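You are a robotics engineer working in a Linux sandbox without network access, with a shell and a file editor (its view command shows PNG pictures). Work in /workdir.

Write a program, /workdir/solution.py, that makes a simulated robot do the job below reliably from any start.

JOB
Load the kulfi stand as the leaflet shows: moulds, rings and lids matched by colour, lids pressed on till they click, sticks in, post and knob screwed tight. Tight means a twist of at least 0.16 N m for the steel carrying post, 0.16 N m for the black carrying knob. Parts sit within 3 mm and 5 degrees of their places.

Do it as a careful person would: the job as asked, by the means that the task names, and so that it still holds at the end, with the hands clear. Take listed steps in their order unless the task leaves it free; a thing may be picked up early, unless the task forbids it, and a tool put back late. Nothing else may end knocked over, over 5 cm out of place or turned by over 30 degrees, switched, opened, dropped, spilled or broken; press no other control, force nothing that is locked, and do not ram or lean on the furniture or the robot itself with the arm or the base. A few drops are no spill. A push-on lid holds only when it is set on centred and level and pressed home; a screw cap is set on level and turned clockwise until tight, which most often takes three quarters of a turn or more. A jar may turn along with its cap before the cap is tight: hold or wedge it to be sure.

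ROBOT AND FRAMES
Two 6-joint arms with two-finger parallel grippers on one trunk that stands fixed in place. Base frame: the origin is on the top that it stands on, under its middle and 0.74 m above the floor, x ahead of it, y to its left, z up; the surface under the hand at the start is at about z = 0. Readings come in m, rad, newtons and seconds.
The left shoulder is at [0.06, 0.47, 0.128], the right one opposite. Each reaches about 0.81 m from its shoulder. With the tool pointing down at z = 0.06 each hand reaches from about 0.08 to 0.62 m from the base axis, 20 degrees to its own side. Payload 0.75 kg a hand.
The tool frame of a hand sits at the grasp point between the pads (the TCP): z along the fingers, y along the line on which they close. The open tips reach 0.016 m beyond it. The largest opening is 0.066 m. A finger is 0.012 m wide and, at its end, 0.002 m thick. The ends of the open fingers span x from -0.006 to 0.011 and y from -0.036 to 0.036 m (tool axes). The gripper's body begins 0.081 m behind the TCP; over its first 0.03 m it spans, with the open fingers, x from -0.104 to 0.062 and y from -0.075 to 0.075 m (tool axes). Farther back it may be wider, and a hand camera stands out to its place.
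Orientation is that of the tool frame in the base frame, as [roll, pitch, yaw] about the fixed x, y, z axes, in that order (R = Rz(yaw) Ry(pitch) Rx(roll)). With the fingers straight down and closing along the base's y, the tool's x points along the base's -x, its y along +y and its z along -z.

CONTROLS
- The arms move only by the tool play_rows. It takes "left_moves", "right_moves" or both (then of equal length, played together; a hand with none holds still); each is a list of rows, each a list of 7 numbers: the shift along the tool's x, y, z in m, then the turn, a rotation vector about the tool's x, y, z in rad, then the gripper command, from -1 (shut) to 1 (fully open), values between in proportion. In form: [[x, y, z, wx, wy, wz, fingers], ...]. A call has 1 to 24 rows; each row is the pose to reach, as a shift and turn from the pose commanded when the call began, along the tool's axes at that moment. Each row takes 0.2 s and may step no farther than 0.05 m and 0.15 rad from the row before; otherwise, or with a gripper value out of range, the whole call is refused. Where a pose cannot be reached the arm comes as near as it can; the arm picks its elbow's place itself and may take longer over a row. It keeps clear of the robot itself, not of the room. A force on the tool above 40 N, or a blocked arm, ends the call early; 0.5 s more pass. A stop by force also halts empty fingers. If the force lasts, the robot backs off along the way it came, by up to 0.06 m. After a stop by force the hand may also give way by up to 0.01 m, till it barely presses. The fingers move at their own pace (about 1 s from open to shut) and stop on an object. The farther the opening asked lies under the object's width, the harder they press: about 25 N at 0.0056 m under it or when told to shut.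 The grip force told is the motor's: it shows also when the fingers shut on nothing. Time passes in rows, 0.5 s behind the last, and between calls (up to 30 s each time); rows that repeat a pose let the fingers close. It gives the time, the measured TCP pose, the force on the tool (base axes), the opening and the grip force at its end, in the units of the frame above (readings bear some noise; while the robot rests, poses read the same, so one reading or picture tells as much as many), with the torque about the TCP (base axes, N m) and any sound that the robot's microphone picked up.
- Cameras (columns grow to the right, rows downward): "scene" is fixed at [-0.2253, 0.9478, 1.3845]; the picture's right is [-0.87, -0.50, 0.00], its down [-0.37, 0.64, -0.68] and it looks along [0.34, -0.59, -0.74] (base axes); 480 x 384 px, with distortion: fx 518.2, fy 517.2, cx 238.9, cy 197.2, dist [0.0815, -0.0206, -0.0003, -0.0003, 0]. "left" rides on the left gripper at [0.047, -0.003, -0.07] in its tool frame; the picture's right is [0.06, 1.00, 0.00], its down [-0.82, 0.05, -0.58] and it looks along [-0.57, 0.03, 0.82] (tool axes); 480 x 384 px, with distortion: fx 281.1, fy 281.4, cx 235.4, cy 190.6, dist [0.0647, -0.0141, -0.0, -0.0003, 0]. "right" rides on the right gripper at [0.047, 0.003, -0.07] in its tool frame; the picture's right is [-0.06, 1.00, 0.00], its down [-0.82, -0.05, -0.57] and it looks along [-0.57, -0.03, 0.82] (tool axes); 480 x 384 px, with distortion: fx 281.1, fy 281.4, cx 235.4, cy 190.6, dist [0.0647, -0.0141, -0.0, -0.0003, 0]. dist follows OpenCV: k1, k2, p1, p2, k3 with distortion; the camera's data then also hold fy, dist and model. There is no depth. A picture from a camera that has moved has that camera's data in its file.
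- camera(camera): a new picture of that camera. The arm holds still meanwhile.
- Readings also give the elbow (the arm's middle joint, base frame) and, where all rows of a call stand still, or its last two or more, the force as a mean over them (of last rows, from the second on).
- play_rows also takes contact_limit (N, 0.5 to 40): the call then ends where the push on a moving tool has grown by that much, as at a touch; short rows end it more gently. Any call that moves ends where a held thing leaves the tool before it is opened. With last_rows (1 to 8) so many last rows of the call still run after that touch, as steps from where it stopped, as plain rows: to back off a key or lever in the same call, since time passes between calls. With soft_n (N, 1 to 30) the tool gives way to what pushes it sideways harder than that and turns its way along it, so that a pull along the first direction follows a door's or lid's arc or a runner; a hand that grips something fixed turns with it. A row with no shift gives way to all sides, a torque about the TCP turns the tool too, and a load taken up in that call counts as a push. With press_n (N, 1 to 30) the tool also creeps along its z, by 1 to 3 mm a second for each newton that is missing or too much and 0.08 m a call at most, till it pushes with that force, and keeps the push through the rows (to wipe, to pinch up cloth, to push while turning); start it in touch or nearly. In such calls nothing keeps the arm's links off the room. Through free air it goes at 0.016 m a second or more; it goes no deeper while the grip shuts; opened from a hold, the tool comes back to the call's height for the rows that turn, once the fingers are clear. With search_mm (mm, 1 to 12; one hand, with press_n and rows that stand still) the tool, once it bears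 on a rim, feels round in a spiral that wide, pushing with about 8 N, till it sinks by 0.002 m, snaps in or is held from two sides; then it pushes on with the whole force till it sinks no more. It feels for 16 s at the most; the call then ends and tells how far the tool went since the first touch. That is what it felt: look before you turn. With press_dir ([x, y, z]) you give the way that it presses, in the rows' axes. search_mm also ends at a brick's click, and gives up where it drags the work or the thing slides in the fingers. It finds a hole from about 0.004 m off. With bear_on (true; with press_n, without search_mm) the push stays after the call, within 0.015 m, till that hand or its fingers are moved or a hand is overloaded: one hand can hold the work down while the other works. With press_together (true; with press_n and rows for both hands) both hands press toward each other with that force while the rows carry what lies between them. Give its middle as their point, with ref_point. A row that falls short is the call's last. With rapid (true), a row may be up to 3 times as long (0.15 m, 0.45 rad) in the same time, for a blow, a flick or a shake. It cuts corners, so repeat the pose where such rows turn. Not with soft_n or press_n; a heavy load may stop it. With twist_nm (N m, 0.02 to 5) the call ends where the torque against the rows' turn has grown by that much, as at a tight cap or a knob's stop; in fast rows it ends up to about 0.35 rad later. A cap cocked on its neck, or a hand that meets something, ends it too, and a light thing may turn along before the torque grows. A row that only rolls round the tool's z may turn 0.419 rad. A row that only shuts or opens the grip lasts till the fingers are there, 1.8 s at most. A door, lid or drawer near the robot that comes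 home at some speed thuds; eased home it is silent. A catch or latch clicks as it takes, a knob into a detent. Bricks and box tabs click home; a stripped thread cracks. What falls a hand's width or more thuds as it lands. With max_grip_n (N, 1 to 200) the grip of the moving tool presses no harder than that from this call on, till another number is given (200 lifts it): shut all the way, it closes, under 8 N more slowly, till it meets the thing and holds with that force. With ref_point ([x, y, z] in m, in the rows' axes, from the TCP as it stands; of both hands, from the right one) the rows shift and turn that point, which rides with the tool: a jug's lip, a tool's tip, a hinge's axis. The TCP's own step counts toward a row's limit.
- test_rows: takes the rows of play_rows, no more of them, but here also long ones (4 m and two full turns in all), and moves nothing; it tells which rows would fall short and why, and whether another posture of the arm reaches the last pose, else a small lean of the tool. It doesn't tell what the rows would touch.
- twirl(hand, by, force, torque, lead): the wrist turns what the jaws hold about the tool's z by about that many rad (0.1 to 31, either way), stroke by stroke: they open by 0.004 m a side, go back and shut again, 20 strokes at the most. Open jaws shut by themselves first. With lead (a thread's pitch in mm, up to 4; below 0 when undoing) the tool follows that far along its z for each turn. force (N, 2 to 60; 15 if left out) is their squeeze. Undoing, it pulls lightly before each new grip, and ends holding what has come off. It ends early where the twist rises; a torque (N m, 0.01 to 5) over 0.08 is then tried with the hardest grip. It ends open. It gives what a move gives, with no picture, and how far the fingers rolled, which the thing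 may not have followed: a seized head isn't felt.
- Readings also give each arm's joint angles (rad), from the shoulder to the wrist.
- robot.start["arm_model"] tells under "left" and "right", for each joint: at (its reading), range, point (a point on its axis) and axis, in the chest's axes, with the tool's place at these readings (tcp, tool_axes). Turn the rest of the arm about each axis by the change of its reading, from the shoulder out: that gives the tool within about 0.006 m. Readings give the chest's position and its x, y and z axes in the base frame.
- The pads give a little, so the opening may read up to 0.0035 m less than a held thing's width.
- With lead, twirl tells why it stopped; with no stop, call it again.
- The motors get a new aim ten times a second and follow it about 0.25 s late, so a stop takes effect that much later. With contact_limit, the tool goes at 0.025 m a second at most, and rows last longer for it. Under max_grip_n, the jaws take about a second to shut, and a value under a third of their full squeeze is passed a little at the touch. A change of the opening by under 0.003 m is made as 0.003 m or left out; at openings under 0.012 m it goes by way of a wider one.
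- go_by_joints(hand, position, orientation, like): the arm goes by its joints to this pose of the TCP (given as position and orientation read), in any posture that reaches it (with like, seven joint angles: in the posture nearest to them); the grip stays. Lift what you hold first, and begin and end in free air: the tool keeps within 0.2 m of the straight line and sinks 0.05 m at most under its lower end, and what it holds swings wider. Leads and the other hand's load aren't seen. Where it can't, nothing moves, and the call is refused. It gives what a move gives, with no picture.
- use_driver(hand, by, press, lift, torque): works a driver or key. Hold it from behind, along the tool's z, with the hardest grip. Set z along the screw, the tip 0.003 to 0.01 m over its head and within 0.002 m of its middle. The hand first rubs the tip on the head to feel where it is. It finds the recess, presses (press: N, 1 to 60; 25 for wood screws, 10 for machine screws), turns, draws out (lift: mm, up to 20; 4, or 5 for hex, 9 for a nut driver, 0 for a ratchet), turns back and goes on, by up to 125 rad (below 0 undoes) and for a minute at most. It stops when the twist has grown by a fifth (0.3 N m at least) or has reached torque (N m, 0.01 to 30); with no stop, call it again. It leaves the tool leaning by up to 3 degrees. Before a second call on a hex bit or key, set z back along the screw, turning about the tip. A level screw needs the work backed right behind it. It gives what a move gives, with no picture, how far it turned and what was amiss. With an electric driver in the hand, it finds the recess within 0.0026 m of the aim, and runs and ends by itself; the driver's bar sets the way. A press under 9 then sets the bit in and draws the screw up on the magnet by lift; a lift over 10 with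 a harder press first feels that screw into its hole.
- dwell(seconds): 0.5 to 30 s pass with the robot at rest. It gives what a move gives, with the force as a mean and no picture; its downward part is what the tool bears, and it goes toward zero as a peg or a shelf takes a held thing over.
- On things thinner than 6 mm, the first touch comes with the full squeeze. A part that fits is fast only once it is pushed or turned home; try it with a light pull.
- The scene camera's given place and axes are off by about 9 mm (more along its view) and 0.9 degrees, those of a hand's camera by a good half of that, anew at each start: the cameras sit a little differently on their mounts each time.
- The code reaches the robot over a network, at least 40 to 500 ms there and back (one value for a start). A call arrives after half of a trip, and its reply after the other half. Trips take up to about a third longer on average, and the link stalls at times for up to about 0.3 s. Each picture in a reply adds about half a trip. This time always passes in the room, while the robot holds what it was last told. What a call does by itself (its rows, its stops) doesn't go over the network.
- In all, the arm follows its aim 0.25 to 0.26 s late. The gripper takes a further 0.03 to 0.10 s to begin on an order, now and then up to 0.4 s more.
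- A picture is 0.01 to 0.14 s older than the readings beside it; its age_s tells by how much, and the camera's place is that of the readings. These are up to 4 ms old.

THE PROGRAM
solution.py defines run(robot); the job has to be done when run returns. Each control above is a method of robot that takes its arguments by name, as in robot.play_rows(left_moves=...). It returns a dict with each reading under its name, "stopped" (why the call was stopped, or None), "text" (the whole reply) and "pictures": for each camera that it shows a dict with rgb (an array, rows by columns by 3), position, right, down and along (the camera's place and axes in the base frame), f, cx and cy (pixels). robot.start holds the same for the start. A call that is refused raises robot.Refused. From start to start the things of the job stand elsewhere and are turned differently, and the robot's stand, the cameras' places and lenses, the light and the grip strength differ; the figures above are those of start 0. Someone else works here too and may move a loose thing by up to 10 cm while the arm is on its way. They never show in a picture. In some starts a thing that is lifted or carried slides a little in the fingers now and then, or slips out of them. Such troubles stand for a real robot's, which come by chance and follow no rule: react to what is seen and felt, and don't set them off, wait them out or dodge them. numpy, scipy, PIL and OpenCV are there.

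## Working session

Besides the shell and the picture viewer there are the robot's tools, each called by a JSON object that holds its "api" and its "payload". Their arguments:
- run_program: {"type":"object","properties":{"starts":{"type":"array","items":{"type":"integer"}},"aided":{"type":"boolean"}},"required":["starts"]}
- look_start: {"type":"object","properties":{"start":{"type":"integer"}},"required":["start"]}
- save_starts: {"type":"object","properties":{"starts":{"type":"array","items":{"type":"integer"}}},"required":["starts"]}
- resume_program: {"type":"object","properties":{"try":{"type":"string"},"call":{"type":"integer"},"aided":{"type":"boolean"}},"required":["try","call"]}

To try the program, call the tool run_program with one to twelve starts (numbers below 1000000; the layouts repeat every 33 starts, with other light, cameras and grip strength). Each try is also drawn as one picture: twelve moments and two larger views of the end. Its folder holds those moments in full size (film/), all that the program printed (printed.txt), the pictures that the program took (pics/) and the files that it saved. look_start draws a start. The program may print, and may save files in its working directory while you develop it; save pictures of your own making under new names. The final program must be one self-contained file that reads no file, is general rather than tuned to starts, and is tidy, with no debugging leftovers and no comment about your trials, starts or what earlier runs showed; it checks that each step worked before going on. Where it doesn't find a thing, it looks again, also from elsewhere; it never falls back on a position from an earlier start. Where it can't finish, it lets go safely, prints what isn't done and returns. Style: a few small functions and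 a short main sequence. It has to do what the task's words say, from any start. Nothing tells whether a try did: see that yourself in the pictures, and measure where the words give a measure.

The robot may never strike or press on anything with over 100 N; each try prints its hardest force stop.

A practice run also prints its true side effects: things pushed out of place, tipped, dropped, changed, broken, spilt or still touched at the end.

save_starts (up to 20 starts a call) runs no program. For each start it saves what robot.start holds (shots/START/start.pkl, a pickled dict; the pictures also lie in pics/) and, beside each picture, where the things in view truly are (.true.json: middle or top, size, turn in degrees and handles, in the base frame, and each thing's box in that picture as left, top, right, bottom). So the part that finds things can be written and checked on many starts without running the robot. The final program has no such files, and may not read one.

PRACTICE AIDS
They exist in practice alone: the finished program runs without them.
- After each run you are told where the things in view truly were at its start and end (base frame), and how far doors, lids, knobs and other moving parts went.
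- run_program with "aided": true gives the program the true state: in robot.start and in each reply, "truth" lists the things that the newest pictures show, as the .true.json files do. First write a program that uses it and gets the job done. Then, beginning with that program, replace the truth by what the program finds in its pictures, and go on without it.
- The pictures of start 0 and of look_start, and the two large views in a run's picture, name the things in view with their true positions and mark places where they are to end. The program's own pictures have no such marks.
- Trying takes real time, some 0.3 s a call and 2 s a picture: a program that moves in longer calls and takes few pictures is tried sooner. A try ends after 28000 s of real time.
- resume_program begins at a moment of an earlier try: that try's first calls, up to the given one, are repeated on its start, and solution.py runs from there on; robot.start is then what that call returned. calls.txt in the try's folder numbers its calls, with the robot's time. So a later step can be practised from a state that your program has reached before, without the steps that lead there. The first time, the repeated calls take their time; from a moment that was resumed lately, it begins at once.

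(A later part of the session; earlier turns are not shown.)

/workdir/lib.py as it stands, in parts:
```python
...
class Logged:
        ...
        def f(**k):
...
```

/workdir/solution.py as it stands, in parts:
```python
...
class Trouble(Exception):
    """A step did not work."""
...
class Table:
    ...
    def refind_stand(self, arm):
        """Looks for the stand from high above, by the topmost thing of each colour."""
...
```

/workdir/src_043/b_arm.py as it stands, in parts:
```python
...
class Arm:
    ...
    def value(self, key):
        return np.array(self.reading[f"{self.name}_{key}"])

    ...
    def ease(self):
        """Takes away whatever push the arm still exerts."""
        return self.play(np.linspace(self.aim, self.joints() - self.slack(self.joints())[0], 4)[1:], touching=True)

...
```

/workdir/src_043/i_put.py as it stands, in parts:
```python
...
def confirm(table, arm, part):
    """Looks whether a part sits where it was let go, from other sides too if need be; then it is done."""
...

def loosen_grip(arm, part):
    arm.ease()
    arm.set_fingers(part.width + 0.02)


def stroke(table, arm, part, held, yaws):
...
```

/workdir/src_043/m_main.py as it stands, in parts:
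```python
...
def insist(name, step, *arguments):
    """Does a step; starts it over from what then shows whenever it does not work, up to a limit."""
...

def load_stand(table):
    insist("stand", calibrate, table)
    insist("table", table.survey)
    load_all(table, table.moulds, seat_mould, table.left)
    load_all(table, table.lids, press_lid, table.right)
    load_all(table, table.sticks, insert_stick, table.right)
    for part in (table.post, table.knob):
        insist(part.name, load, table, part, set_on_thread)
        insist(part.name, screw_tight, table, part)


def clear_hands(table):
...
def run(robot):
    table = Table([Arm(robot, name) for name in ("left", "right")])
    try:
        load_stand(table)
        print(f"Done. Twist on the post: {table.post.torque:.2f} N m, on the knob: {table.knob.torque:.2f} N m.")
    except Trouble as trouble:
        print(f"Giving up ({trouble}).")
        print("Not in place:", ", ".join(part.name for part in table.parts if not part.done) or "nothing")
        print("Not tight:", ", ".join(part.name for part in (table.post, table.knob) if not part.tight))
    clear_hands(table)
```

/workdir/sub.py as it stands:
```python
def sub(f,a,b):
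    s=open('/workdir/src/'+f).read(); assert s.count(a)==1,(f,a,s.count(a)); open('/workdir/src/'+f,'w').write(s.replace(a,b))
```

```bash
cd /workdir && cat src/e_parts.py && grep -n "def overview" -A22 src/f_plan.py && grep -n "def follow" -B2 -A18 src/b_arm.py && grep -n "def play" -A28 src/b_arm.py
```

```text
# ---------------------------------------------------------------- the parts and how to find them

PITCH = 0.00125 / (2 * np.pi)  # m per rad
WORK_AREA = (0.25, 0), (0.39, 0.63)  # middle and half sizes


def lathed(paints, *profile):
    """The cones of a round thing, from its heights and radii in mm."""
    profile = np.array(profile) * 1e-3
    return [Cone(paints, *a, *b) for a, b in zip(profile, profile[1:])]


def lying(place):
    return place is not None and place[2, 2] < 0.5


class Part:
    """A round part; its frame is at the middle of its foot.

    grip: the height at which it is held. depth: how far it is lifted to come free. entry: how high above its place
    it meets what it goes onto. probes: each a height, two radii, paints, and whether they show there.
    """

    usual_lean, easy_lean = 0.2, 0.4  # rad that the fingers best lean on it, and up to which the camera sees well
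    wobble, sway = 0.0, 0.06  # rad that it may tilt where it stands, and in the fingers
    stands, rest = True, 0.0  # whether it can stand on the bare table, and how high its foot lies at the start
    leeway = 0.0018  # about how far it may be off and still go in
    held_shape = mounted_shape = None

    def __init__(self, name, host=None, seat=(0, 0, 0)):
        self.name, self.host, self.seat = name, host, pose(seat)
        self.found, self.stop, self.done = None, None, False  # stop: a spot to set it down on first
        self.tries, self.misses = 0, 0

    @property
    def pose(self):
        return self.host.pose @ self.seat if self.done else self.found

    @property
    def place(self):
        return self.host.pose @ self.seat

    @property
    def body(self):
        return self.held_shape or self.shape

    def awkwardness(self, lean):
        return 1.5 * abs(lean - self.usual_lean) + 8 * max(0, lean - self.easy_lean) + 2 * max(0, -lean)

    def point(self, height):
        return apply(self.pose, height * UP)


class Stand(Part):
    height, radius, shape = 0.05, 0.098, RINGS[::2]
    just_found = False  # if so, a view that shows next to nothing of it raises no doubt

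    def __init__(self, found):
        super().__init__("stand")
        self.found = found


class Mould(Part):
    height, radius, grip, width, depth, entry = 0.095, 0.0215, 0.077, 0.0415, 0.05, 0.039
    rest = 0.003

    def __init__(self, colour, stand):
        super().__init__(colour + " mould", stand, RING_PLACES[colour] + 0.0085 * UP)
        self.colour, paints = colour, (colour,)
        self.shape = lathed(paints, (0, 13), (72, 21.15), (95, 21.05))
        self.shape.append(Cone(paints, 0.0867, 0.0197, 0.095, 0.0195, hole=True))
        self.probes = [(0.091, 0.006, 0.013, ("kulfi",), True), (0.098, 0.018, 0.0225, paints, True),
                       (0.055, 0, 0.013, (colour, "kulfi"), True)]

    @property
    def wobble(self):
        return 0.05 * lying(self.found)


class Lid(Part):
    height, radius, grip, width, depth, entry = 0.014, 0.0245, 0.011, 0.049, 0.02, 0.008
    sway = 0.015

    def __init__(self, mould):
        super().__init__(mould.colour + " lid", mould, 0.0867 * UP)
        self.colour, paints = mould.colour, (mould.colour,)
        self.shape = lathed(paints, (0, 24.2), (14, 24.5))
        self.probes = [(0.01, 0.014, 0.022, paints, True), (0.012, 0.007, 0.014, paints, True),
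                       (0.01, 0.03, 0.036, paints, False)]


class Stick(Part):
    height, radius, grip, width, depth, entry = 0.089, 0.0075, 0.071, 0.0128, 0.035, 0.052
    wobble, sway, stands, rest = 0.03, 0.02, False, 0.0065

    def __init__(self, lid):
        super().__init__(lid.colour + " mould's stick", lid, -0.038 * UP)
        shaft = [(0, 0.4), (3.3, 2.7), (51.6, 2.7)]
        handle = [(51.7, 7.6), (54, 7.6), (54.1, 6.6), (85.1, 6.6), (89, 4.5)]
        self.shape = lathed(("dull",), *shaft, *handle) + lathed(None, (-1, 12), (28, 12))
        self.held_shape = lathed(ANY, *shaft, *handle)
        self.probes = [(0.091, 0, 0.004, ("white",), True), (0.065, 0, 0.004, ("white",), True),
                       (0.078, 0.018, 0.024, ("white",), False), (0.026, 0.012, 0.024, ("wood",), True)]


class Screwed(Part):
    """A part that goes down a thread of that length."""

    usual_lean, leeway, thread = 0.0, 0.001, 0.0
    turned, stalls = 0.0, 0  # rad it has been turned; strokes in a row that got stiff
    torque, tight = 0.0, False

    @property
    def on_thread(self):
        return shifted(self.place, max(0.0, self.thread - self.turned * PITCH) * UP)


class Post(Screwed):
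    height, radius, grip, width, depth, entry = 0.119, 0.0135, 0.094, 0.026, 0.025, 0.0156
    easy_lean, rest, thread = 0.27, 0.0045, 0.005

    def __init__(self, stand):
        super().__init__("post", stand, 0.055 * UP)
        self.shape = lathed(("steel",), (104.5, 13.2), (105, 13.2))
        self.mounted_shape = lathed((), (104.5, 13.2), (105, 13.2)) + lathed(None, (106, 4), (119, 4))
        self.held_shape = (lathed(("dull",), (104.5, 13.2), (105, 13.2)) + lathed((), (18.7, 12), (18.9, 12))
                           + lathed((), (24.2, 6.8), (24.4, 6.8)) + lathed(None, (106, 4), (119, 4))
                           + lathed(None, (25.5, 6.6), (50, 6.6), (86, 6.6), (86.1, 13.2), (103, 13.2)))

    @property
    def probes(self):
        ground = "wood" if self.rest else "table"
        return [(0.111, 0, 0.011, ("steel",), True), (0.111, 0.019, 0.025, ("steel",), False),
                (0.026, 0.015, 0.03, (ground,), True), (0.026, 0.056, 0.065, ("wood",), False)]


class Knob(Screwed):
    height, radius, grip, width, depth, entry = 0.024, 0.017, 0.011, 0.0335, 0.02, 0.014
    sway, thread = 0.01, 0.0077

    def __init__(self, post):
        super().__init__("knob", post, 0.1054 * UP)
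        self.shape = lathed(ANY, (0, 16.9), (21.6, 16.9), (23.6, 15))
        self.probes = [(0.018, 0, 0.015, ("black", "grey"), True), (0.015, 0.026, 0.033, ("table", "wood"), True),
                       (0.015, 0.024, 0.03, ("black", "grey"), False)]


def likely_places(part, views):
    """The places where the views best match the part's probes, with their scores, best first."""
    floor, total, seen = floor_grid(*WORK_AREA, 0), 0, 0
    for view in views:
        match, shown = 1, 1
        for height, inner, outer, paints, wanted in part.probes:
            pixels = view.project(floor + height * UP)
            share = cv2.filter2D(sample(view.mask(*paints), pixels), -1, band(inner, outer))
            match, shown = match * (share if wanted else 1 - share), shown * sample(view.clear, pixels)
        weight = cv2.erode(shown, np.ones((9, 9))) * norm(floor - view.camera[:3, 3]) ** -4
        total, seen = total + weight * match, seen + weight
    score = (total / (seen + 8)).astype(np.float32)
    peaks = (score == cv2.dilate(score, np.ones((15, 15)))) & (score > 0.02)
    order = np.argsort(-score[peaks])
    return list(zip(floor[peaks][order], score[peaks][order]))
112:def overview(arm, point, height, ray=(-0.24, 0, 0.97), lean=0.0, turn=0.0, distance=0.16):
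113-    """A pose from which the point shows along that ray, with the hand and its load above that height."""
114-    for change, share in itertools.product(sorted(np.arange(-0.7, 1.1, 0.07), key=abs), (1, 0.5, 0)):
115-        T = eye_on(arm, point, distance, turn * share, lean + change, ray=ray)
116-        back = -T[:3, :3] @ ray
117-        T = shifted(T, back * max(0.0, height - apply(T, bulk(arm))[:, 2].min()) / max(back[2], 0.1))
118-        if arm.stretch(T) < REACH - 0.005 and arm.roomy(T) and arm.solve(T) is not None:
119-            return T
120-    raise OutOfReach(f"the {arm.name} arm cannot look there")
155-        return [start + share * (goal - start) for share in paces(rows)]
156-
157:    def follow(self, path, **options):
158-        """Goes along a path, each joint's aim leading it by its friction."""
159-        if path is None:
160-            raise OutOfReach(f"the {self.name} arm cannot reach")
161-        aims, last = [], self.joints()
162-        lead = self.aim - last + self.slack(last)[0]
163-        for q in path:
164-            going, (sag, stick) = np.abs(q - last) > 0.0015, self.slack(q)
165-            lead = np.where(going, np.sign(q - last) * stick, lead)
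166-            aims.append(q + lead - sag)
167-            last = np.where(going, q, last)
168-        return self.play(aims, **options)
169-
170-    def expect_free(self, stopped):
171-        if stopped:
172-            raise Trouble(f"the {self.name} hand met something or lost its load")
173-
174-    def move(self, T, step=0.025, **options):
175-        self.expect_free(self.follow(self.line(T, step), **options))
116:    def play(self, aims, touching=False, **options):
117-        """Sends joint aims as rows; tells why the arm was stopped, if it was. In free air, learns where it aims."""
118-        aims = [q for a, b in zip([self.aim, *aims], aims) for q in np.linspace(a, b, self.rows_for(a, b) + 1)[1:]]
119-        for first in range(0, len(aims), 24):
120-            back, batch, expected = inv(self.forward(self.aim)[0]), aims[first:first + 24], self.joints()
121-            rows = [[*untwist(back @ self.forward(q)[0]).tolist(), 2 * self.opening / WIDEST - 1] for q in batch]
122-            try:
123-                self.reading = self.robot.play_rows(**{self.name + "_moves": rows}, **options)
124-            except self.robot.Refused as refusal:
125-                raise Trouble(str(refusal)) from refusal
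126-            self.sounds += self.reading.get("heard", "")
127-            if self.reading["stopped"]:
128-                self.aim = self.joints()
129-                return self.reading["stopped"]
130-            for aim in batch:
131-                sag, stick = self.slack(aim)
132-                expected = np.clip(expected, aim + sag - stick, aim + sag + stick)
133-            self.aim = batch[-1] + (0 if touching else 0.6 * (self.joints() - expected))
134-        return None
135-
136-    def line(self, B, step, start=None):
137-        """Joint readings, a row apart, on the straight way to B; None if out of reach."""
138-        q = self.joints() if start is None else start
139-        A, path = self.forward(q + self.errors[:6])[0], []
140-        way = untwist(inv(A) @ B)
141-        for share in paces(max(norm(way[:3]) / step, norm(way[3:]) / 0.09)):
142-            q = self.solve(A @ twist(share * way), q)
143-            if q is None:
144-                return None
```

```bash
cd /workdir && grep -n "^class Fit" -A95 src/c_vis.py; cat build.sh; cat ex/full.py | head -60; ls; ls runs 2>/dev/null | tail -5
```

```text
184:class Fit:
185-    """A shape's pose fitted to its outline in some views.
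186-
187-    play: how far each freedom may give, turning about the height pivot. own: the things that the shape stands for.
188-    """
189-
190-    def __init__(self, views, shape, T, play, spans=(8, 5, 3, 2), pivot=0.0, own=()):
191-        play, x = np.maximum(play, 1e-7), np.zeros(6)
192-        before, after = T @ pose(pivot * UP), pose(-pivot * UP)
193-
194-        def misses(x):
195-            S = before @ twist(x) @ after
196-            return np.concatenate([((view.project(apply(S, points)) - edge) * normals).sum(1)
197-                                   for view, (points, edge, normals, _) in zip(views, traces)])
198-
199-        for span in spans:
200-            traces = [trace(view, shape, before @ twist(x) @ after, span,
201-                            [(thing.body, P) for thing, P in view.things if thing not in own]) for view in views]
202-            for scale in (span / 2, span / 4, span / 5):
203-                miss = misses(x)
204-                J = np.transpose([(misses(x + d) - miss) / 1e-6 for d in 1e-6 * np.eye(6)])
205-                weight = 1 / (1 + (miss / scale) ** 2)
206-                self.information = J.T @ (J * weight[:, None])
207-                x = x - np.linalg.solve(self.information + np.diag(play ** -2.0), J.T @ (miss * weight) + x / play ** 2)
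208-        self.shape, self.pose, self.change = shape, before @ twist(x) @ after, x
209-        self.count = int((np.abs(misses(x)) < 0.4 * spans[-1]).sum())
210-        shown = sum(t[3] for t in traces)
211-        self.share, self.score = self.count / max(1, shown), 1.5 * self.count - 0.5 * shown
#!/bin/bash
# usage: build.sh [dev main]; without one: the final program
cd /workdir
cat src/[a-c]_*.py src/[d-w]_*.py src/dev.py > lib.py
if [ -n "$1" ]; then cat lib.py $1 > solution.py; else cat src/[a-w]_*.py > solution.py; fi
python3 -c "import solution"; python3 -m pyflakes solution.py 2>/dev/null | head

_run, _Table = run, Table
def run(robot):
    robot = Logged(robot); made = []
    path = resume_path(robot)
    def make(arms):
        made.append(restore(robot, path) if path else _Table(arms)); return made[0]
    G['Table'] = make
    if path:
        robot.start = pickle.load(open(path, 'rb'))['start']
        _insist = insist
        G['insist'] = lambda name, step, *a: None if name in ('stand', 'table') or step is screw_tight and a[1].tight else _insist(name, step, *a)
    try:
        _run(robot)
    except Capped:
        note('CAPPED'); print('CAPPED')
    finally:
        note('END real', round(time.time() - robot.t0), 'cpu', round(time.process_time()), 'MB', __import__('resource').getrusage(0).ru_maxrss // 1024)
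        dump(errors=[a.errors for a in made[0].arms])
        print(len(robot.log), 'calls;', '; '.join(' '.join(n.split()[2:]) for n in NOTES if 'TROUBLE' in n)[:600])
build.sh
cal.py
chain.py
col.py
det.py
drift.py
e2.py
errfit.py
errmod.py
ex
final_044.py
fing.py
fr.py
fr2.py
fr3.py
geo.py
kp.py
lay.py
lib.py
mock.py
mock2.py
mont.py
n.sh
ov.py
pics
replay.py
rp.py
rp3.py
runs
sf.py
shots
show.py
shp.py
solution.py
src
src_021
src_025
src_026
src_027
src_031
src_032
src_033
src_034
src_041
src_043
standfit.py
start0
sub.py
sumr.py
t1.py
t10.py
t11.py
t12.py
t13.py
t14.py
t15.py
t16.py
t17.py
t18.py
t19.py
t2.py
t20.py
t21.py
t22.py
t3.py
t4.py
t5.py
t6.py
t7.py
t8.py
t9.py
tab.py
v
044_start453
044_start456
044_start459
044_start461
045_start441
```

```bash
cd /workdir && python3 - <<'EOF'
from sub import sub
sub('i_put.py', '''def loosen_grip(arm, part):
    arm.ease()
''', '''def loosen_grip(arm, part):
    if arm.value("width") < part.width - 0.0035:
        raise Trouble("it has left the fingers")
    arm.ease()
''')
sub('m_main.py', '''def load_stand(table):
''', '''def inspect(table):
    """Looks the lids over once more, since the screwing may have upset their moulds."""
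    table.refind_stand(table.busy)
    for lid in table.lids:
        lid.found, lid.done = lid.pose, False
        with contextlib.suppress(Trouble):
            confirm(table, table.busy, lid)
    if not all(lid.done for lid in table.lids):
        raise Trouble("not all moulds show upright in their rings")


def load_stand(table):
''')
sub('m_main.py', '''        insist(part.name, screw_tight, table, part)
''', '''        insist(part.name, screw_tight, table, part)
    inspect(table)
''')
sub('m_main.py', '''        print("Not tight:", ", ".join(part.name for part in (table.post, table.knob) if not part.tight))
''', '''        print("Not tight:", ", ".join(part.name for part in (table.post, table.knob) if not part.tight) or "nothing")
''')
EOF
./build.sh; awk 'length>120' solution.py; diff final_044.py solution.py; grep -n "def travel" -B2 -A32 src/f_plan.py; grep -n "def ease" -A12 src/b_arm.py; grep -n "def set_fingers" -A12 src/b_arm.py; grep -n "def hover" -A8 src/*.py
```

```text
1544a1545,1546
>     if arm.value("width") < part.width - 0.0035:
>         raise Trouble("it has left the fingers")
1622a1625,1635
> def inspect(table):
>     """Looks the lids over once more, since the screwing may have upset their moulds."""
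>     table.refind_stand(table.busy)
>     for lid in table.lids:
>         lid.found, lid.done = lid.pose, False
>         with contextlib.suppress(Trouble):
>             confirm(table, table.busy, lid)
>     if not all(lid.done for lid in table.lids):
>         raise Trouble("not all moulds show upright in their rings")
> 
> 
1631a1645
>     inspect(table)
1652c1666
<         print("Not tight:", ", ".join(part.name for part in (table.post, table.knob) if not part.tight))
---
>         print("Not tight:", ", ".join(part.name for part in (table.post, table.knob) if not part.tight) or "nothing")
99-
100-
101:def travel(arm, T, height):
102-    """Goes to T by way of a height that clears everything."""
103-    points, path = bulk(arm), [arm.joints()]
104-    if apply(arm.tool(), points)[:, 2].min() < height - 0.01:
105-        path += arm.line(hover(arm, arm.tool(), points, height), 0.03) or []
106-    high = hover(arm, T, points, height)
107-    path += crossing(arm, path[-1], arm.solve(high), points, height)
108-    down = [] if np.allclose(high, T) else arm.line(T, 0.025, path[-1])
109-    arm.expect_free(arm.follow(None if down is None else path[1:] + down))
110-
111-
112-def overview(arm, point, height, ray=(-0.24, 0, 0.97), lean=0.0, turn=0.0, distance=0.16):
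113-    """A pose from which the point shows along that ray, with the hand and its load above that height."""
114-    for change, share in itertools.product(sorted(np.arange(-0.7, 1.1, 0.07), key=abs), (1, 0.5, 0)):
115-        T = eye_on(arm, point, distance, turn * share, lean + change, ray=ray)
116-        back = -T[:3, :3] @ ray
117-        T = shifted(T, back * max(0.0, height - apply(T, bulk(arm))[:, 2].min()) / max(back[2], 0.1))
118-        if arm.stretch(T) < REACH - 0.005 and arm.roomy(T) and arm.solve(T) is not None:
119-            return T
120-    raise OutOfReach(f"the {arm.name} arm cannot look there")
235:    def ease(self):
236-        """Takes away whatever push the arm still exerts."""
237-        return self.play(np.linspace(self.aim, self.joints() - self.slack(self.joints())[0], 4)[1:], touching=True)
238-
239-    def twist_felt(self):
240-        """The torque against a clockwise turn of the tool, joint friction included."""
241-        torques = [self.robot.dwell(seconds=0.5)[self.name + "_torque"] for _ in range(2)] + [self.value("torque")]
242-        return -float(np.mean(torques, axis=0) @ self.read_tool()[:3, 2])
243-
244-    def set_fingers(self, opening):
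245-        self.opening = float(np.clip(opening, 0, WIDEST))
246-        self.play([self.aim], touching=True)
247-
244:    def set_fingers(self, opening):
245-        self.opening = float(np.clip(opening, 0, WIDEST))
246-        self.play([self.aim], touching=True)
247-
248-    def laden(self):
249-        """Whether the fingers still have their load, be it only by its top."""
250-        return self.load is not None and self.value("width") > 0.003
251-
252-    def look(self):
253-        return View(self.robot.camera(camera=self.name)["pictures"][self.name], self)
254-
src/f_plan.py:77:def hover(arm, T, points, height):
src/f_plan.py-78-    """T raised till the points are that high, and tilted if the arm cannot reach it otherwise."""
src/f_plan.py-79-    foot, axis = apply(T, points[apply(T, points)[:, 2].argmin()]), heading(arm.bearing(T[:3, 3]) - np.pi / 2)
src/f_plan.py-80-    for cramped, tilt in itertools.product((False, True), sorted(np.arange(-0.8, 1.0, 0.06), key=abs)):
src/f_plan.py-81-        S = pose(foot, tilt * axis) @ pose(-foot) @ T
src/f_plan.py-82-        S = shifted(S, max(0.0, height - apply(S, points)[:, 2].min()) * UP)
src/f_plan.py-83-        if arm.stretch(S) < REACH and (cramped or arm.roomy(S)) and arm.solve(S) is not None:
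src/f_plan.py-84-            return S
src/f_plan.py-85-    raise OutOfReach(f"the {arm.name} arm cannot reach over there")
```

{"api": "run_program", "payload": {"starts": [474,463]}}

```text
start 474: the program ran to its end; ended at 1459 s after 847 calls; force stops 0; side effects: none; picture: runs/046_start474/film.png
truly, at the start (base frame, m): kulfi stand middle [0.32, 0.1, 0.034], turned -90.0 degrees; red kulfi mould middle [0.31, 0.239, 0.048], turned 63.0 degrees; kulfi stick middle [0.439, -0.106, 0.051], turned -112.0 degrees; yellow kulfi mould middle [0.074, 0.319, 0.048], turned -15.0 degrees; kulfi stick middle [0.419, -0.156, 0.051], turned -112.0 degrees; green kulfi mould middle [0.422, 0.244, 0.048], turned -105.0 degrees; kulfi stick middle [0.398, -0.207, 0.051], turned -112.0 degrees; blue kulfi mould middle [0.065, 0.191, 0.048], turned -160.0 degrees; kulfi stick middle [0.495, -0.128, 0.051], turned -112.0 degrees; orange kulfi mould middle [0.345, 0.382, 0.054], turned -93.0 degrees; kulfi stick middle [0.474, -0.179, 0.051], turned -112.0 degrees; purple kulfi mould middle [0.42, 0.377, 0.054], turned -93.0 degrees; kulfi stick middle [0.453, -0.23, 0.051], turned -112.0 degrees; red mould lid middle [0.302, -0.163, 0.007], turned -105.0 degrees; yellow mould lid middle [0.096, -0.294, 0.007], turned 18.0 degrees; green mould lid middle [0.12, 0.062, 0.007], turned 158.0 degrees
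truly, at the end (base frame, m): kulfi stand middle [0.319, 0.101, 0.034], turned -90.0 degrees; red kulfi mould middle [0.319, 0.033, 0.056], turned 47.0 degrees; kulfi stick middle [0.318, 0.17, 0.101], turned -106.0 degrees; yellow kulfi mould middle [0.378, 0.068, 0.056], turned 20.0 degrees; kulfi stick middle [0.26, 0.136, 0.101], turned -69.0 degrees; green kulfi mould middle [0.377, 0.135, 0.056], turned -120.0 degrees; kulfi stick middle [0.377, 0.135, 0.101], turned -104.0 degrees; kulfi stick middle [0.319, 0.033, 0.101], turned -84.0 degrees; kulfi stick middle [0.26, 0.067, 0.101], turned -78.0 degrees; purple kulfi mould middle [0.26, 0.067, 0.056], turned -144.0 degrees; kulfi stick middle [0.379, 0.068, 0.101], turned -89.0 degrees; red mould lid middle [0.319, 0.033, 0.101], turned -95.0 degrees; yellow mould lid middle [0.378, 0.068, 0.101], turned 27.0 degrees; green mould lid middle [0.377, 0.135, 0.101], turned -151.0 degrees; blue mould lid middle [0.319, 0.17, 0.101], turned -136.0 degrees; orange mould lid middle [0.26, 0.135, 0.101], turned -84.0 degrees
Done. Twist on the post: 0.28 N m, on the knob: 0.25 N m.

start 463: the program ran to its end; ended at 2212 s after 1084 calls; force stops 0; side effects: none; picture: runs/046_start463/film.png
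truly, at the start (base frame, m): kulfi stand middle [0.378, 0.005, 0.034], turned -95.0 degrees; red kulfi mould middle [0.327, 0.181, 0.054], turned -91.0 degrees; kulfi stick middle [0.387, -0.19, 0.051], turned -80.0 degrees; yellow kulfi mould middle [0.11, 0.292, 0.048], turned 72.0 degrees; kulfi stick middle [0.396, -0.244, 0.051], turned -80.0 degrees; green kulfi mould middle [0.402, 0.18, 0.054], turned -91.0 degrees; kulfi stick middle [0.405, -0.299, 0.051], turned -80.0 degrees; blue kulfi mould middle [0.206, 0.06, 0.048], turned -62.0 degrees; kulfi stick middle [0.446, -0.18, 0.051], turned -80.0 degrees; orange kulfi mould middle [0.329, 0.261, 0.054], turned -91.0 degrees; kulfi stick middle [0.455, -0.234, 0.051], turned -80.0 degrees; purple kulfi mould middle [0.404, 0.26, 0.054], turned -91.0 degrees; kulfi stick middle [0.464, -0.289, 0.051], turned -80.0 degrees; red mould lid middle [0.297, -0.247, 0.007], turned -90.0 degrees; yellow mould lid middle [0.196, -0.325, 0.007], turned 61.0 degrees; green mould lid middle [0.103, -0.032, 0.007], turned -79.0 degrees
truly, at the end (base frame, m): kulfi stand middle [0.378, 0.006, 0.034], turned -95.0 degrees; red kulfi mould middle [0.372, -0.062, 0.056], turned -70.0 degrees; kulfi stick middle [0.322, 0.045, 0.101], turned -61.0 degrees; yellow kulfi mould middle [0.433, -0.033, 0.056], turned 53.0 degrees; kulfi stick middle [0.44, 0.034, 0.101], turned -63.0 degrees; green kulfi mould middle [0.44, 0.034, 0.056], turned -84.0 degrees; kulfi stick middle [0.383, 0.075, 0.101], turned -41.0 degrees; blue kulfi mould middle [0.384, 0.074, 0.056], turned -42.0 degrees; kulfi stick middle [0.373, -0.062, 0.101], turned -69.0 degrees; orange kulfi mould middle [0.322, 0.046, 0.056], turned -112.0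 degrees; kulfi stick middle [0.317, -0.023, 0.101], turned -50.0 degrees; purple kulfi mould middle [0.317, -0.023, 0.056], turned -122.0 degrees; kulfi stick middle [0.433, -0.033, 0.101], turned -53.0 degrees; red mould lid middle [0.372, -0.062, 0.101], turned -133.0 degrees; yellow mould lid middle [0.433, -0.033, 0.101], turned 62.0 degrees; green mould lid middle [0.44, 0.034, 0.101], turned 60.0 degrees
Done. Twist on the post: 0.27 N m, on the knob: 0.23 N m.
```

```bash
cd /workdir; ls -la --time-style=full-iso runs/046_start474 runs/046_start463 | head -30; ls --time-style=full-iso -l runs/046_start474/pics | sed -n '2p;$p'; ls --time-style=full-iso -l runs/046_start463/pics | sed -n '2p;$p'; ls --time-style=full-iso -ld runs/044_* runs/045*; uptime; ps aux --sort=-%cpu | head -5
```

```text
runs/046_start463:
total 1372
drwxr-xr-x   4 agent agent    4096 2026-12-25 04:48:40.134610187 +0000 .
drwxr-xr-x 185 agent agent    4096 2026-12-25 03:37:32.414801845 +0000 ..
-rw-r--r--   1 agent agent   23636 1970-01-01 00:00:00.000000000 +0000 calls.txt
drwxr-xr-x   2 agent agent    4096 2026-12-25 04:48:39.998610193 +0000 film
-rw-r--r--   1 agent agent 1265386 1970-01-01 00:00:00.000000000 +0000 film.png
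drwxr-xr-x   2 agent agent   20480 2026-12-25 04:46:31.028484842 +0000 pics
-rw-r--r--   1 agent agent      58 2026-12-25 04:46:31.118615981 +0000 printed.txt
-rw-r--r--   1 agent agent   77609 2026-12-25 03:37:32.418801845 +0000 solution.py

runs/046_start474:
total 1368
drwxr-xr-x   4 agent agent    4096 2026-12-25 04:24:41.286674804 +0000 .
drwxr-xr-x 185 agent agent    4096 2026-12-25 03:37:32.414801845 +0000 ..
-rw-r--r--   1 agent agent   18071 1970-01-01 00:00:00.000000000 +0000 calls.txt
drwxr-xr-x   2 agent agent    4096 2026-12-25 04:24:41.178674809 +0000 film
-rw-r--r--   1 agent agent 1269697 1970-01-01 00:00:00.000000000 +0000 film.png
drwxr-xr-x   2 agent agent   16384 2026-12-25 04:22:08.218705406 +0000 pics
-rw-r--r--   1 agent agent      58 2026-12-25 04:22:08.310681674 +0000 printed.txt
-rw-r--r--   1 agent agent   77609 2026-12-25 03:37:31.654801879 +0000 solution.py
-rw-r--r-- 1 agent agent    274 1970-01-01 00:00:00.000000000 +0000 000_left.json
-rw-r--r-- 1 agent agent 279305 1970-01-01 00:00:00.000000000 +0000 908_left.png
-rw-r--r-- 1 agent agent    274 1970-01-01 00:00:00.000000000 +0000 000_left.json
-rw-r--r-- 1 agent agent 289800 1970-01-01 00:00:00.000000000 +0000 992_left.png
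drwxr-xr-x 4 agent agent 4096 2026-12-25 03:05:50.194887272 +0000 runs/044_start429
drwxr-xr-x 4 agent agent 4096 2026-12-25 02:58:21.338907430 +0000 runs/044_start432
drwxr-xr-x 4 agent agent 4096 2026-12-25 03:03:17.466894131 +0000 runs/044_start435
drwxr-xr-x 4 agent agent 4096 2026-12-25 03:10:23.246875009 +0000 runs/044_start438
drwxr-xr-x 4 agent agent 4096 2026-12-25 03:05:45.422887486 +0000 runs/044_start441
drwxr-xr-x 4 agent agent 4096 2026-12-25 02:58:15.898907674 +0000 runs/044_start444
drwxr-xr-x 4 agent agent 4096 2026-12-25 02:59:53.070903310 +0000 runs/044_start447
drwxr-xr-x 4 agent agent 4096 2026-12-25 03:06:45.750884777 +0000 runs/044_start450
drwxr-xr-x 4 agent agent 4096 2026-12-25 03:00:24.958901878 +0000 runs/044_start453
drwxr-xr-x 4 agent agent 4096 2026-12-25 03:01:32.430898848 +0000 runs/044_start456
drwxr-xr-x 4 agent agent 4096 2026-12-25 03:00:03.042902862 +0000 runs/044_start459
drwxr-xr-x 4 agent agent 4096 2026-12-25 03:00:36.702901350 +0000 runs/044_start461
drwxr-xr-x 4 agent agent 4096 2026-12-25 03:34:31.498809970 +0000 runs/045_start441
 04:49:02 up 22:35,  0 users,  load average: 0.00, 0.01, 0.00
USER       PID %CPU %MEM    VSZ   RSS TTY      STAT START   TIME COMMAND
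root        51  1.2  0.0      0     0 ?        S    Dec24  17:04 [kswapd0]
root         1  0.7  0.3  66596 14216 ?        S<Ll Dec24  10:03 /process_api --firecracker-init --addr 0.0.0.0:2024 --max-ws-buffer-size 32768 --block-local-connections --log-vsock-port 5002 --control-vsock-port 5001 --listen-vsock-port 2024 --tcp-readiness-only --auth-required
root     23286  0.5  0.0      0     0 ?        I    01:58   0:55 [kdamond.0]
```

View /workdir/runs/046_start474/film.png

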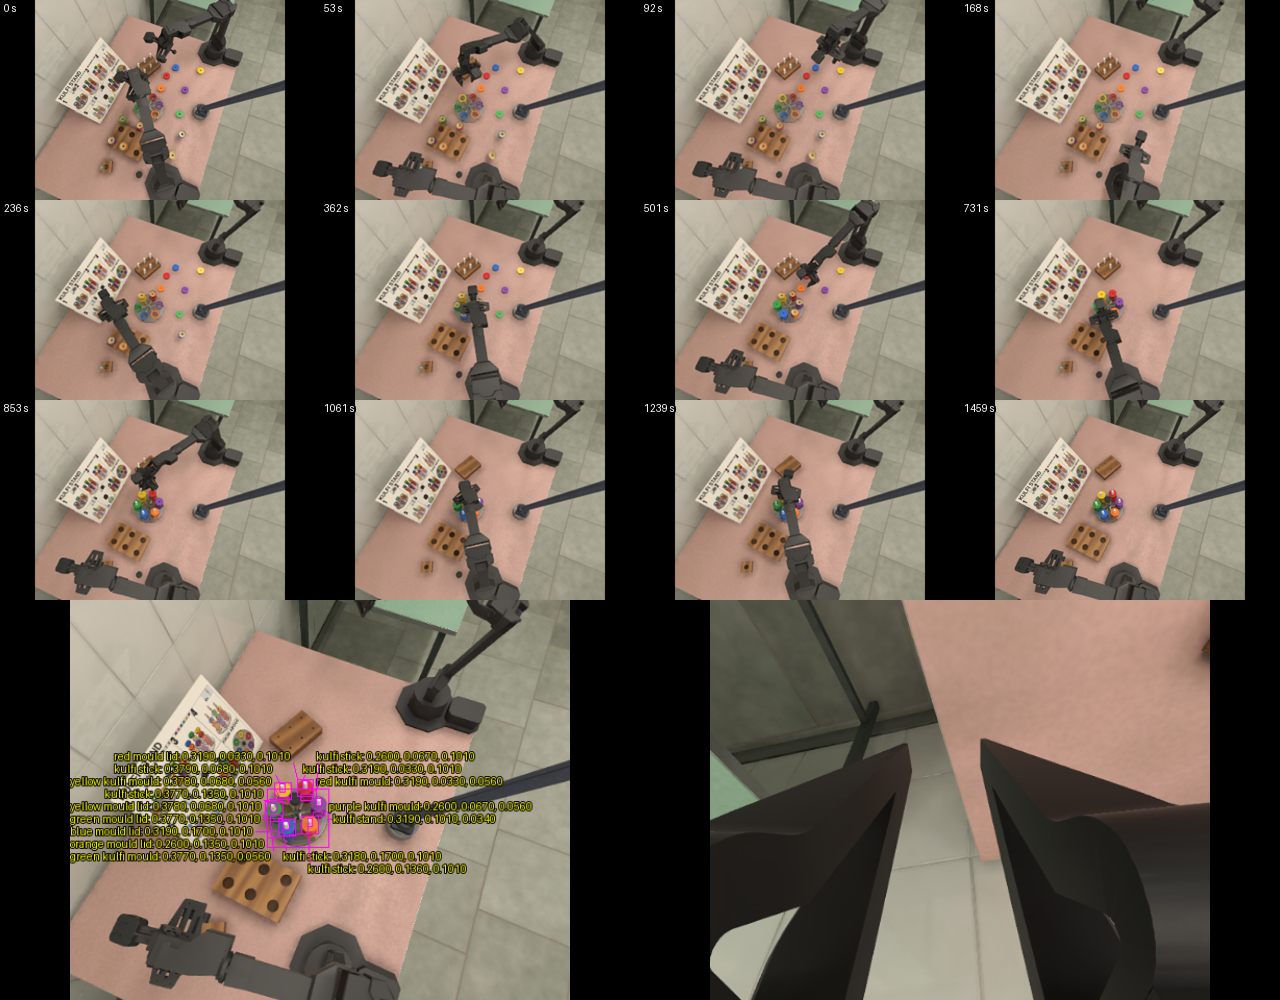

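View /workdir/runs/046_start463/film.png

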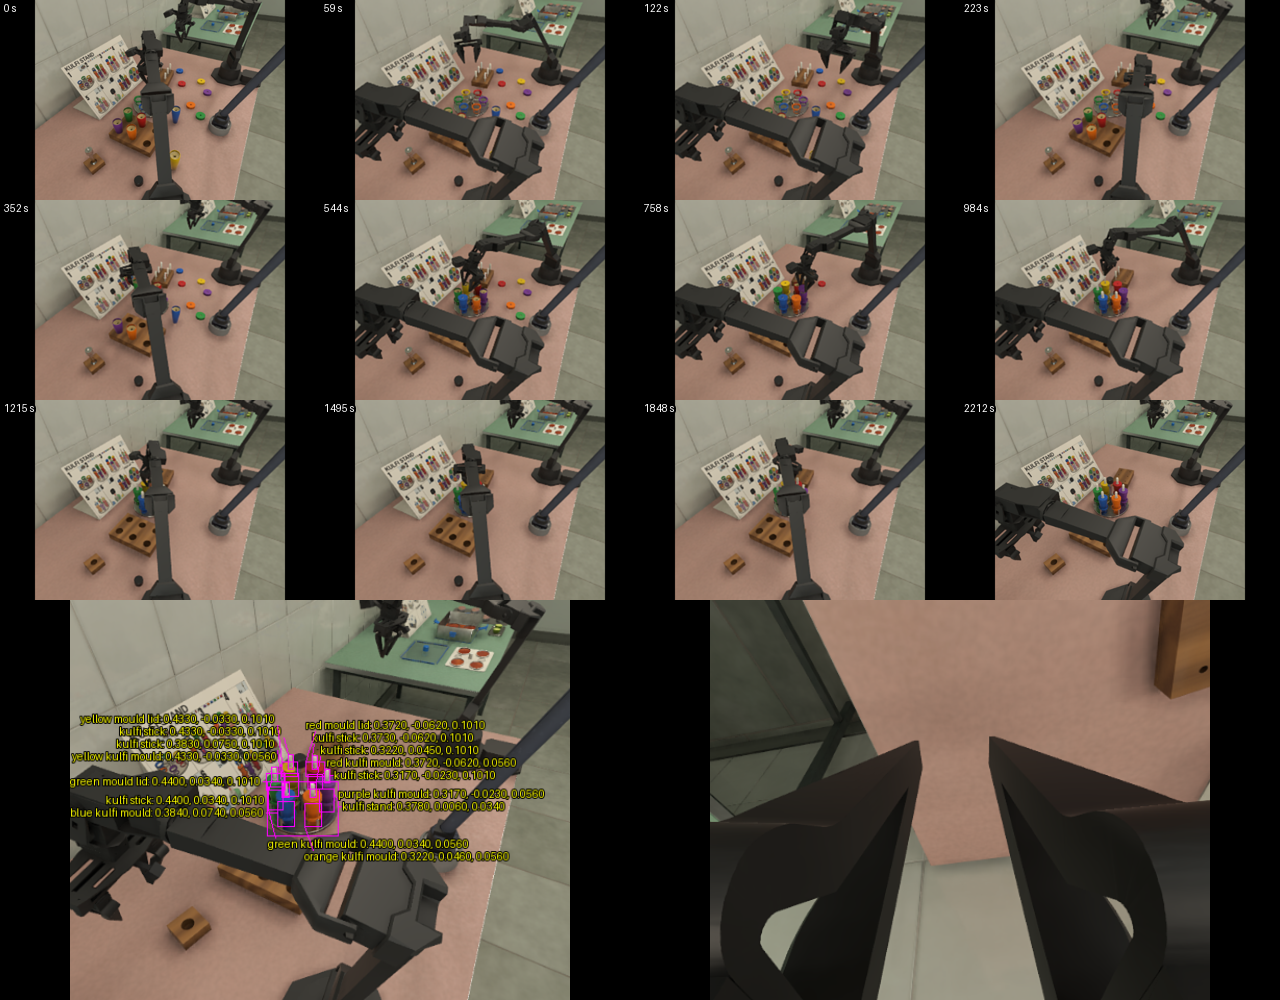

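```bash
cd /workdir && cmp solution.py runs/046_start463/solution.py && echo same; cp solution.py final_046.py; grep -nE "open\(|pickle|truth|note\(|import " solution.py; for r in runs/046_* runs/044_*; do echo $r $(wc -l < $r/calls.txt) stops: $(grep -ciE "left the|stopp|thud" $r/calls.txt); done; head -3 runs/046_start463/calls.txt; tail -22 runs/046_start463/calls.txt; cat runs/045_start441/printed.txt | tail -3
```

```text
same
6:import collections
7:import contextlib
8:import copy
9:import itertools
11:import cv2
12:import numpy as np
13:from scipy.optimize import least_squares
14:from scipy.spatial.distance import cdist
15:from scipy.spatial.transform import Rotation
runs/046_start463 1084 stops: 0
runs/046_start474 847 stops: 0
runs/044_start429 1014 stops: 0
runs/044_start432 837 stops: 0
runs/044_start435 882 stops: 0
runs/044_start438 1124 stops: 0
runs/044_start441 931 stops: 0
runs/044_start444 863 stops: 0
runs/044_start447 857 stops: 0
runs/044_start450 1007 stops: 0
runs/044_start453 843 stops: 0
runs/044_start456 860 stops: 0
runs/044_start459 884 stops: 0
runs/044_start461 884 stops: 0
1 2.2 s play_rows
2 5.5 s play_rows
3 6.0 s camera
1063 2180.4 s dwell
1064 2182.0 s dwell
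1065 2183.3 s play_rows
1066 2184.8 s dwell
1067 2186.3 s dwell
1068 2187.5 s play_rows
1069 2189.0 s dwell
1070 2190.5 s dwell
1071 2192.2 s play_rows
1072 2193.6 s play_rows
1073 2195.2 s play_rows
1074 2196.7 s play_rows
1075 2198.9 s play_rows
1076 2201.2 s play_rows
1077 2201.7 s camera
1078 2203.2 s camera
1079 2204.0 s camera
1080 2204.8 s camera
1081 2205.6 s camera
1082 2206.4 s camera
1083 2207.1 s camera
1084 2211.9 s play_rows
left_finger_force 24.5
[('kulfi stand', [0.305, 0.104, 0.034]), ('red kulfi mould', [0.297, 0.037, 0.056]), ('yellow kulfi mould', [0.36, 0.064, 0.056]), ('green kulfi mould', [0.367, 0.131, 0.056]), ('blue kulfi mould', [0.313, 0.171, 0.056]), ('orange kulfi mould', [0.25, 0.144, 0.056]), ('purple kulfi mould', [0.242, 0.076, 0.056])]
[('kulfi stand', [0.305, 0.104, 0.034]), ('red kulfi mould', [0.297, 0.037, 0.056]), ('yellow kulfi mould', [0.36, 0.064, 0.056]), ('green kulfi mould', [0.367, 0.131, 0.056]), ('blue kulfi mould', [0.313, 0.171, 0.056]), ('purple kulfi mould', [0.242, 0.076, 0.056]), ('red mould lid', [0.297, 0.037, 0.101]), ('yellow mould lid', [0.36, 0.064, 0.101]), ('green mould lid', [0.367, 0.131, 0.101]), ('blue mould lid', [0.313, 0.171, 0.101])]
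```

```bash
cd /workdir && timeout 60 python3 - <<'EOF'
import glob, re
from PIL import Image
ims=[]
for r in ('046_start474','046_start463'):
    fs=sorted(glob.glob(f'runs/{r}/pics/*.png'), key=lambda f:int(re.search(r'/(\d+)_',f.split('pics')[1]).group(1)))
    film=sorted(glob.glob(f'runs/{r}/film/*.png'))
    print(fs[-1], film[-3:])
    ims.append(Image.open(fs[-1]).convert('RGB').resize((720,576)))
out=Image.new('RGB',(1440,576))
for i,m in enumerate(ims): out.paste(m,(720*i,0))
out.save('v/end046.png')
EOF
```

```text
runs/046_start474/pics/908_left.png ['runs/046_start474/film/09_1061s.png', 'runs/046_start474/film/10_1239s.png', 'runs/046_start474/film/11_1459s.png']
runs/046_start463/pics/1149_left.png ['runs/046_start463/film/09_1495s.png', 'runs/046_start463/film/10_1848s.png', 'runs/046_start463/film/11_2212s.png']
```

View /workdir/v/end046.png

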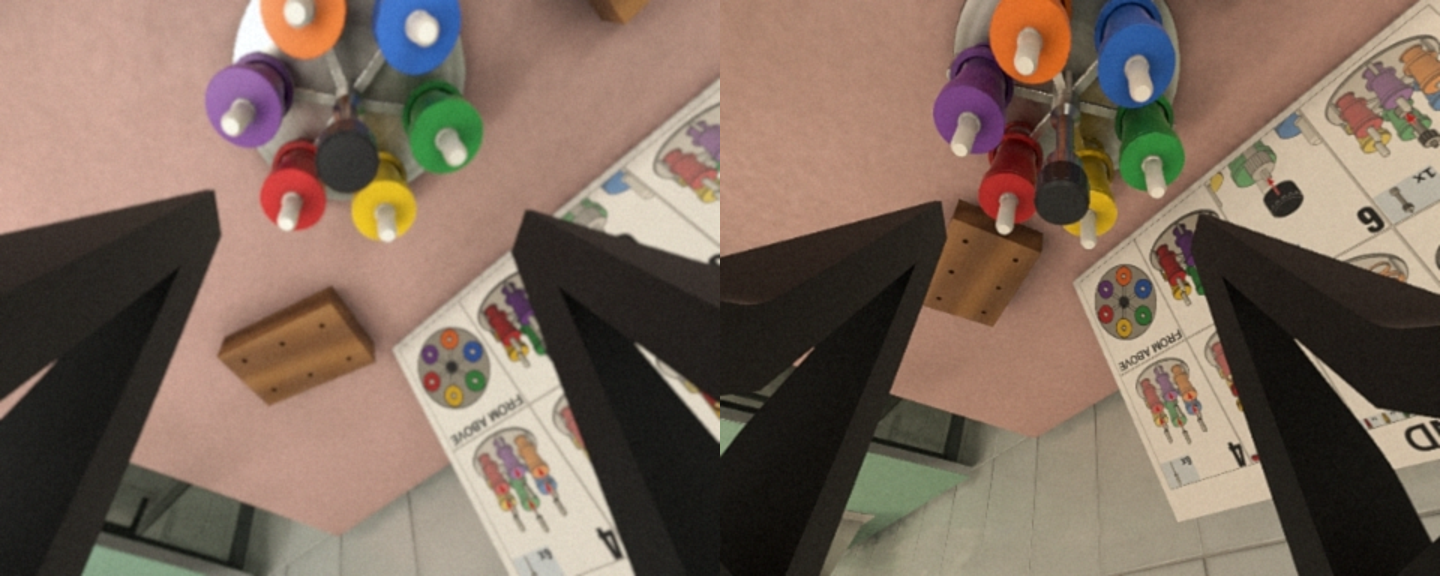

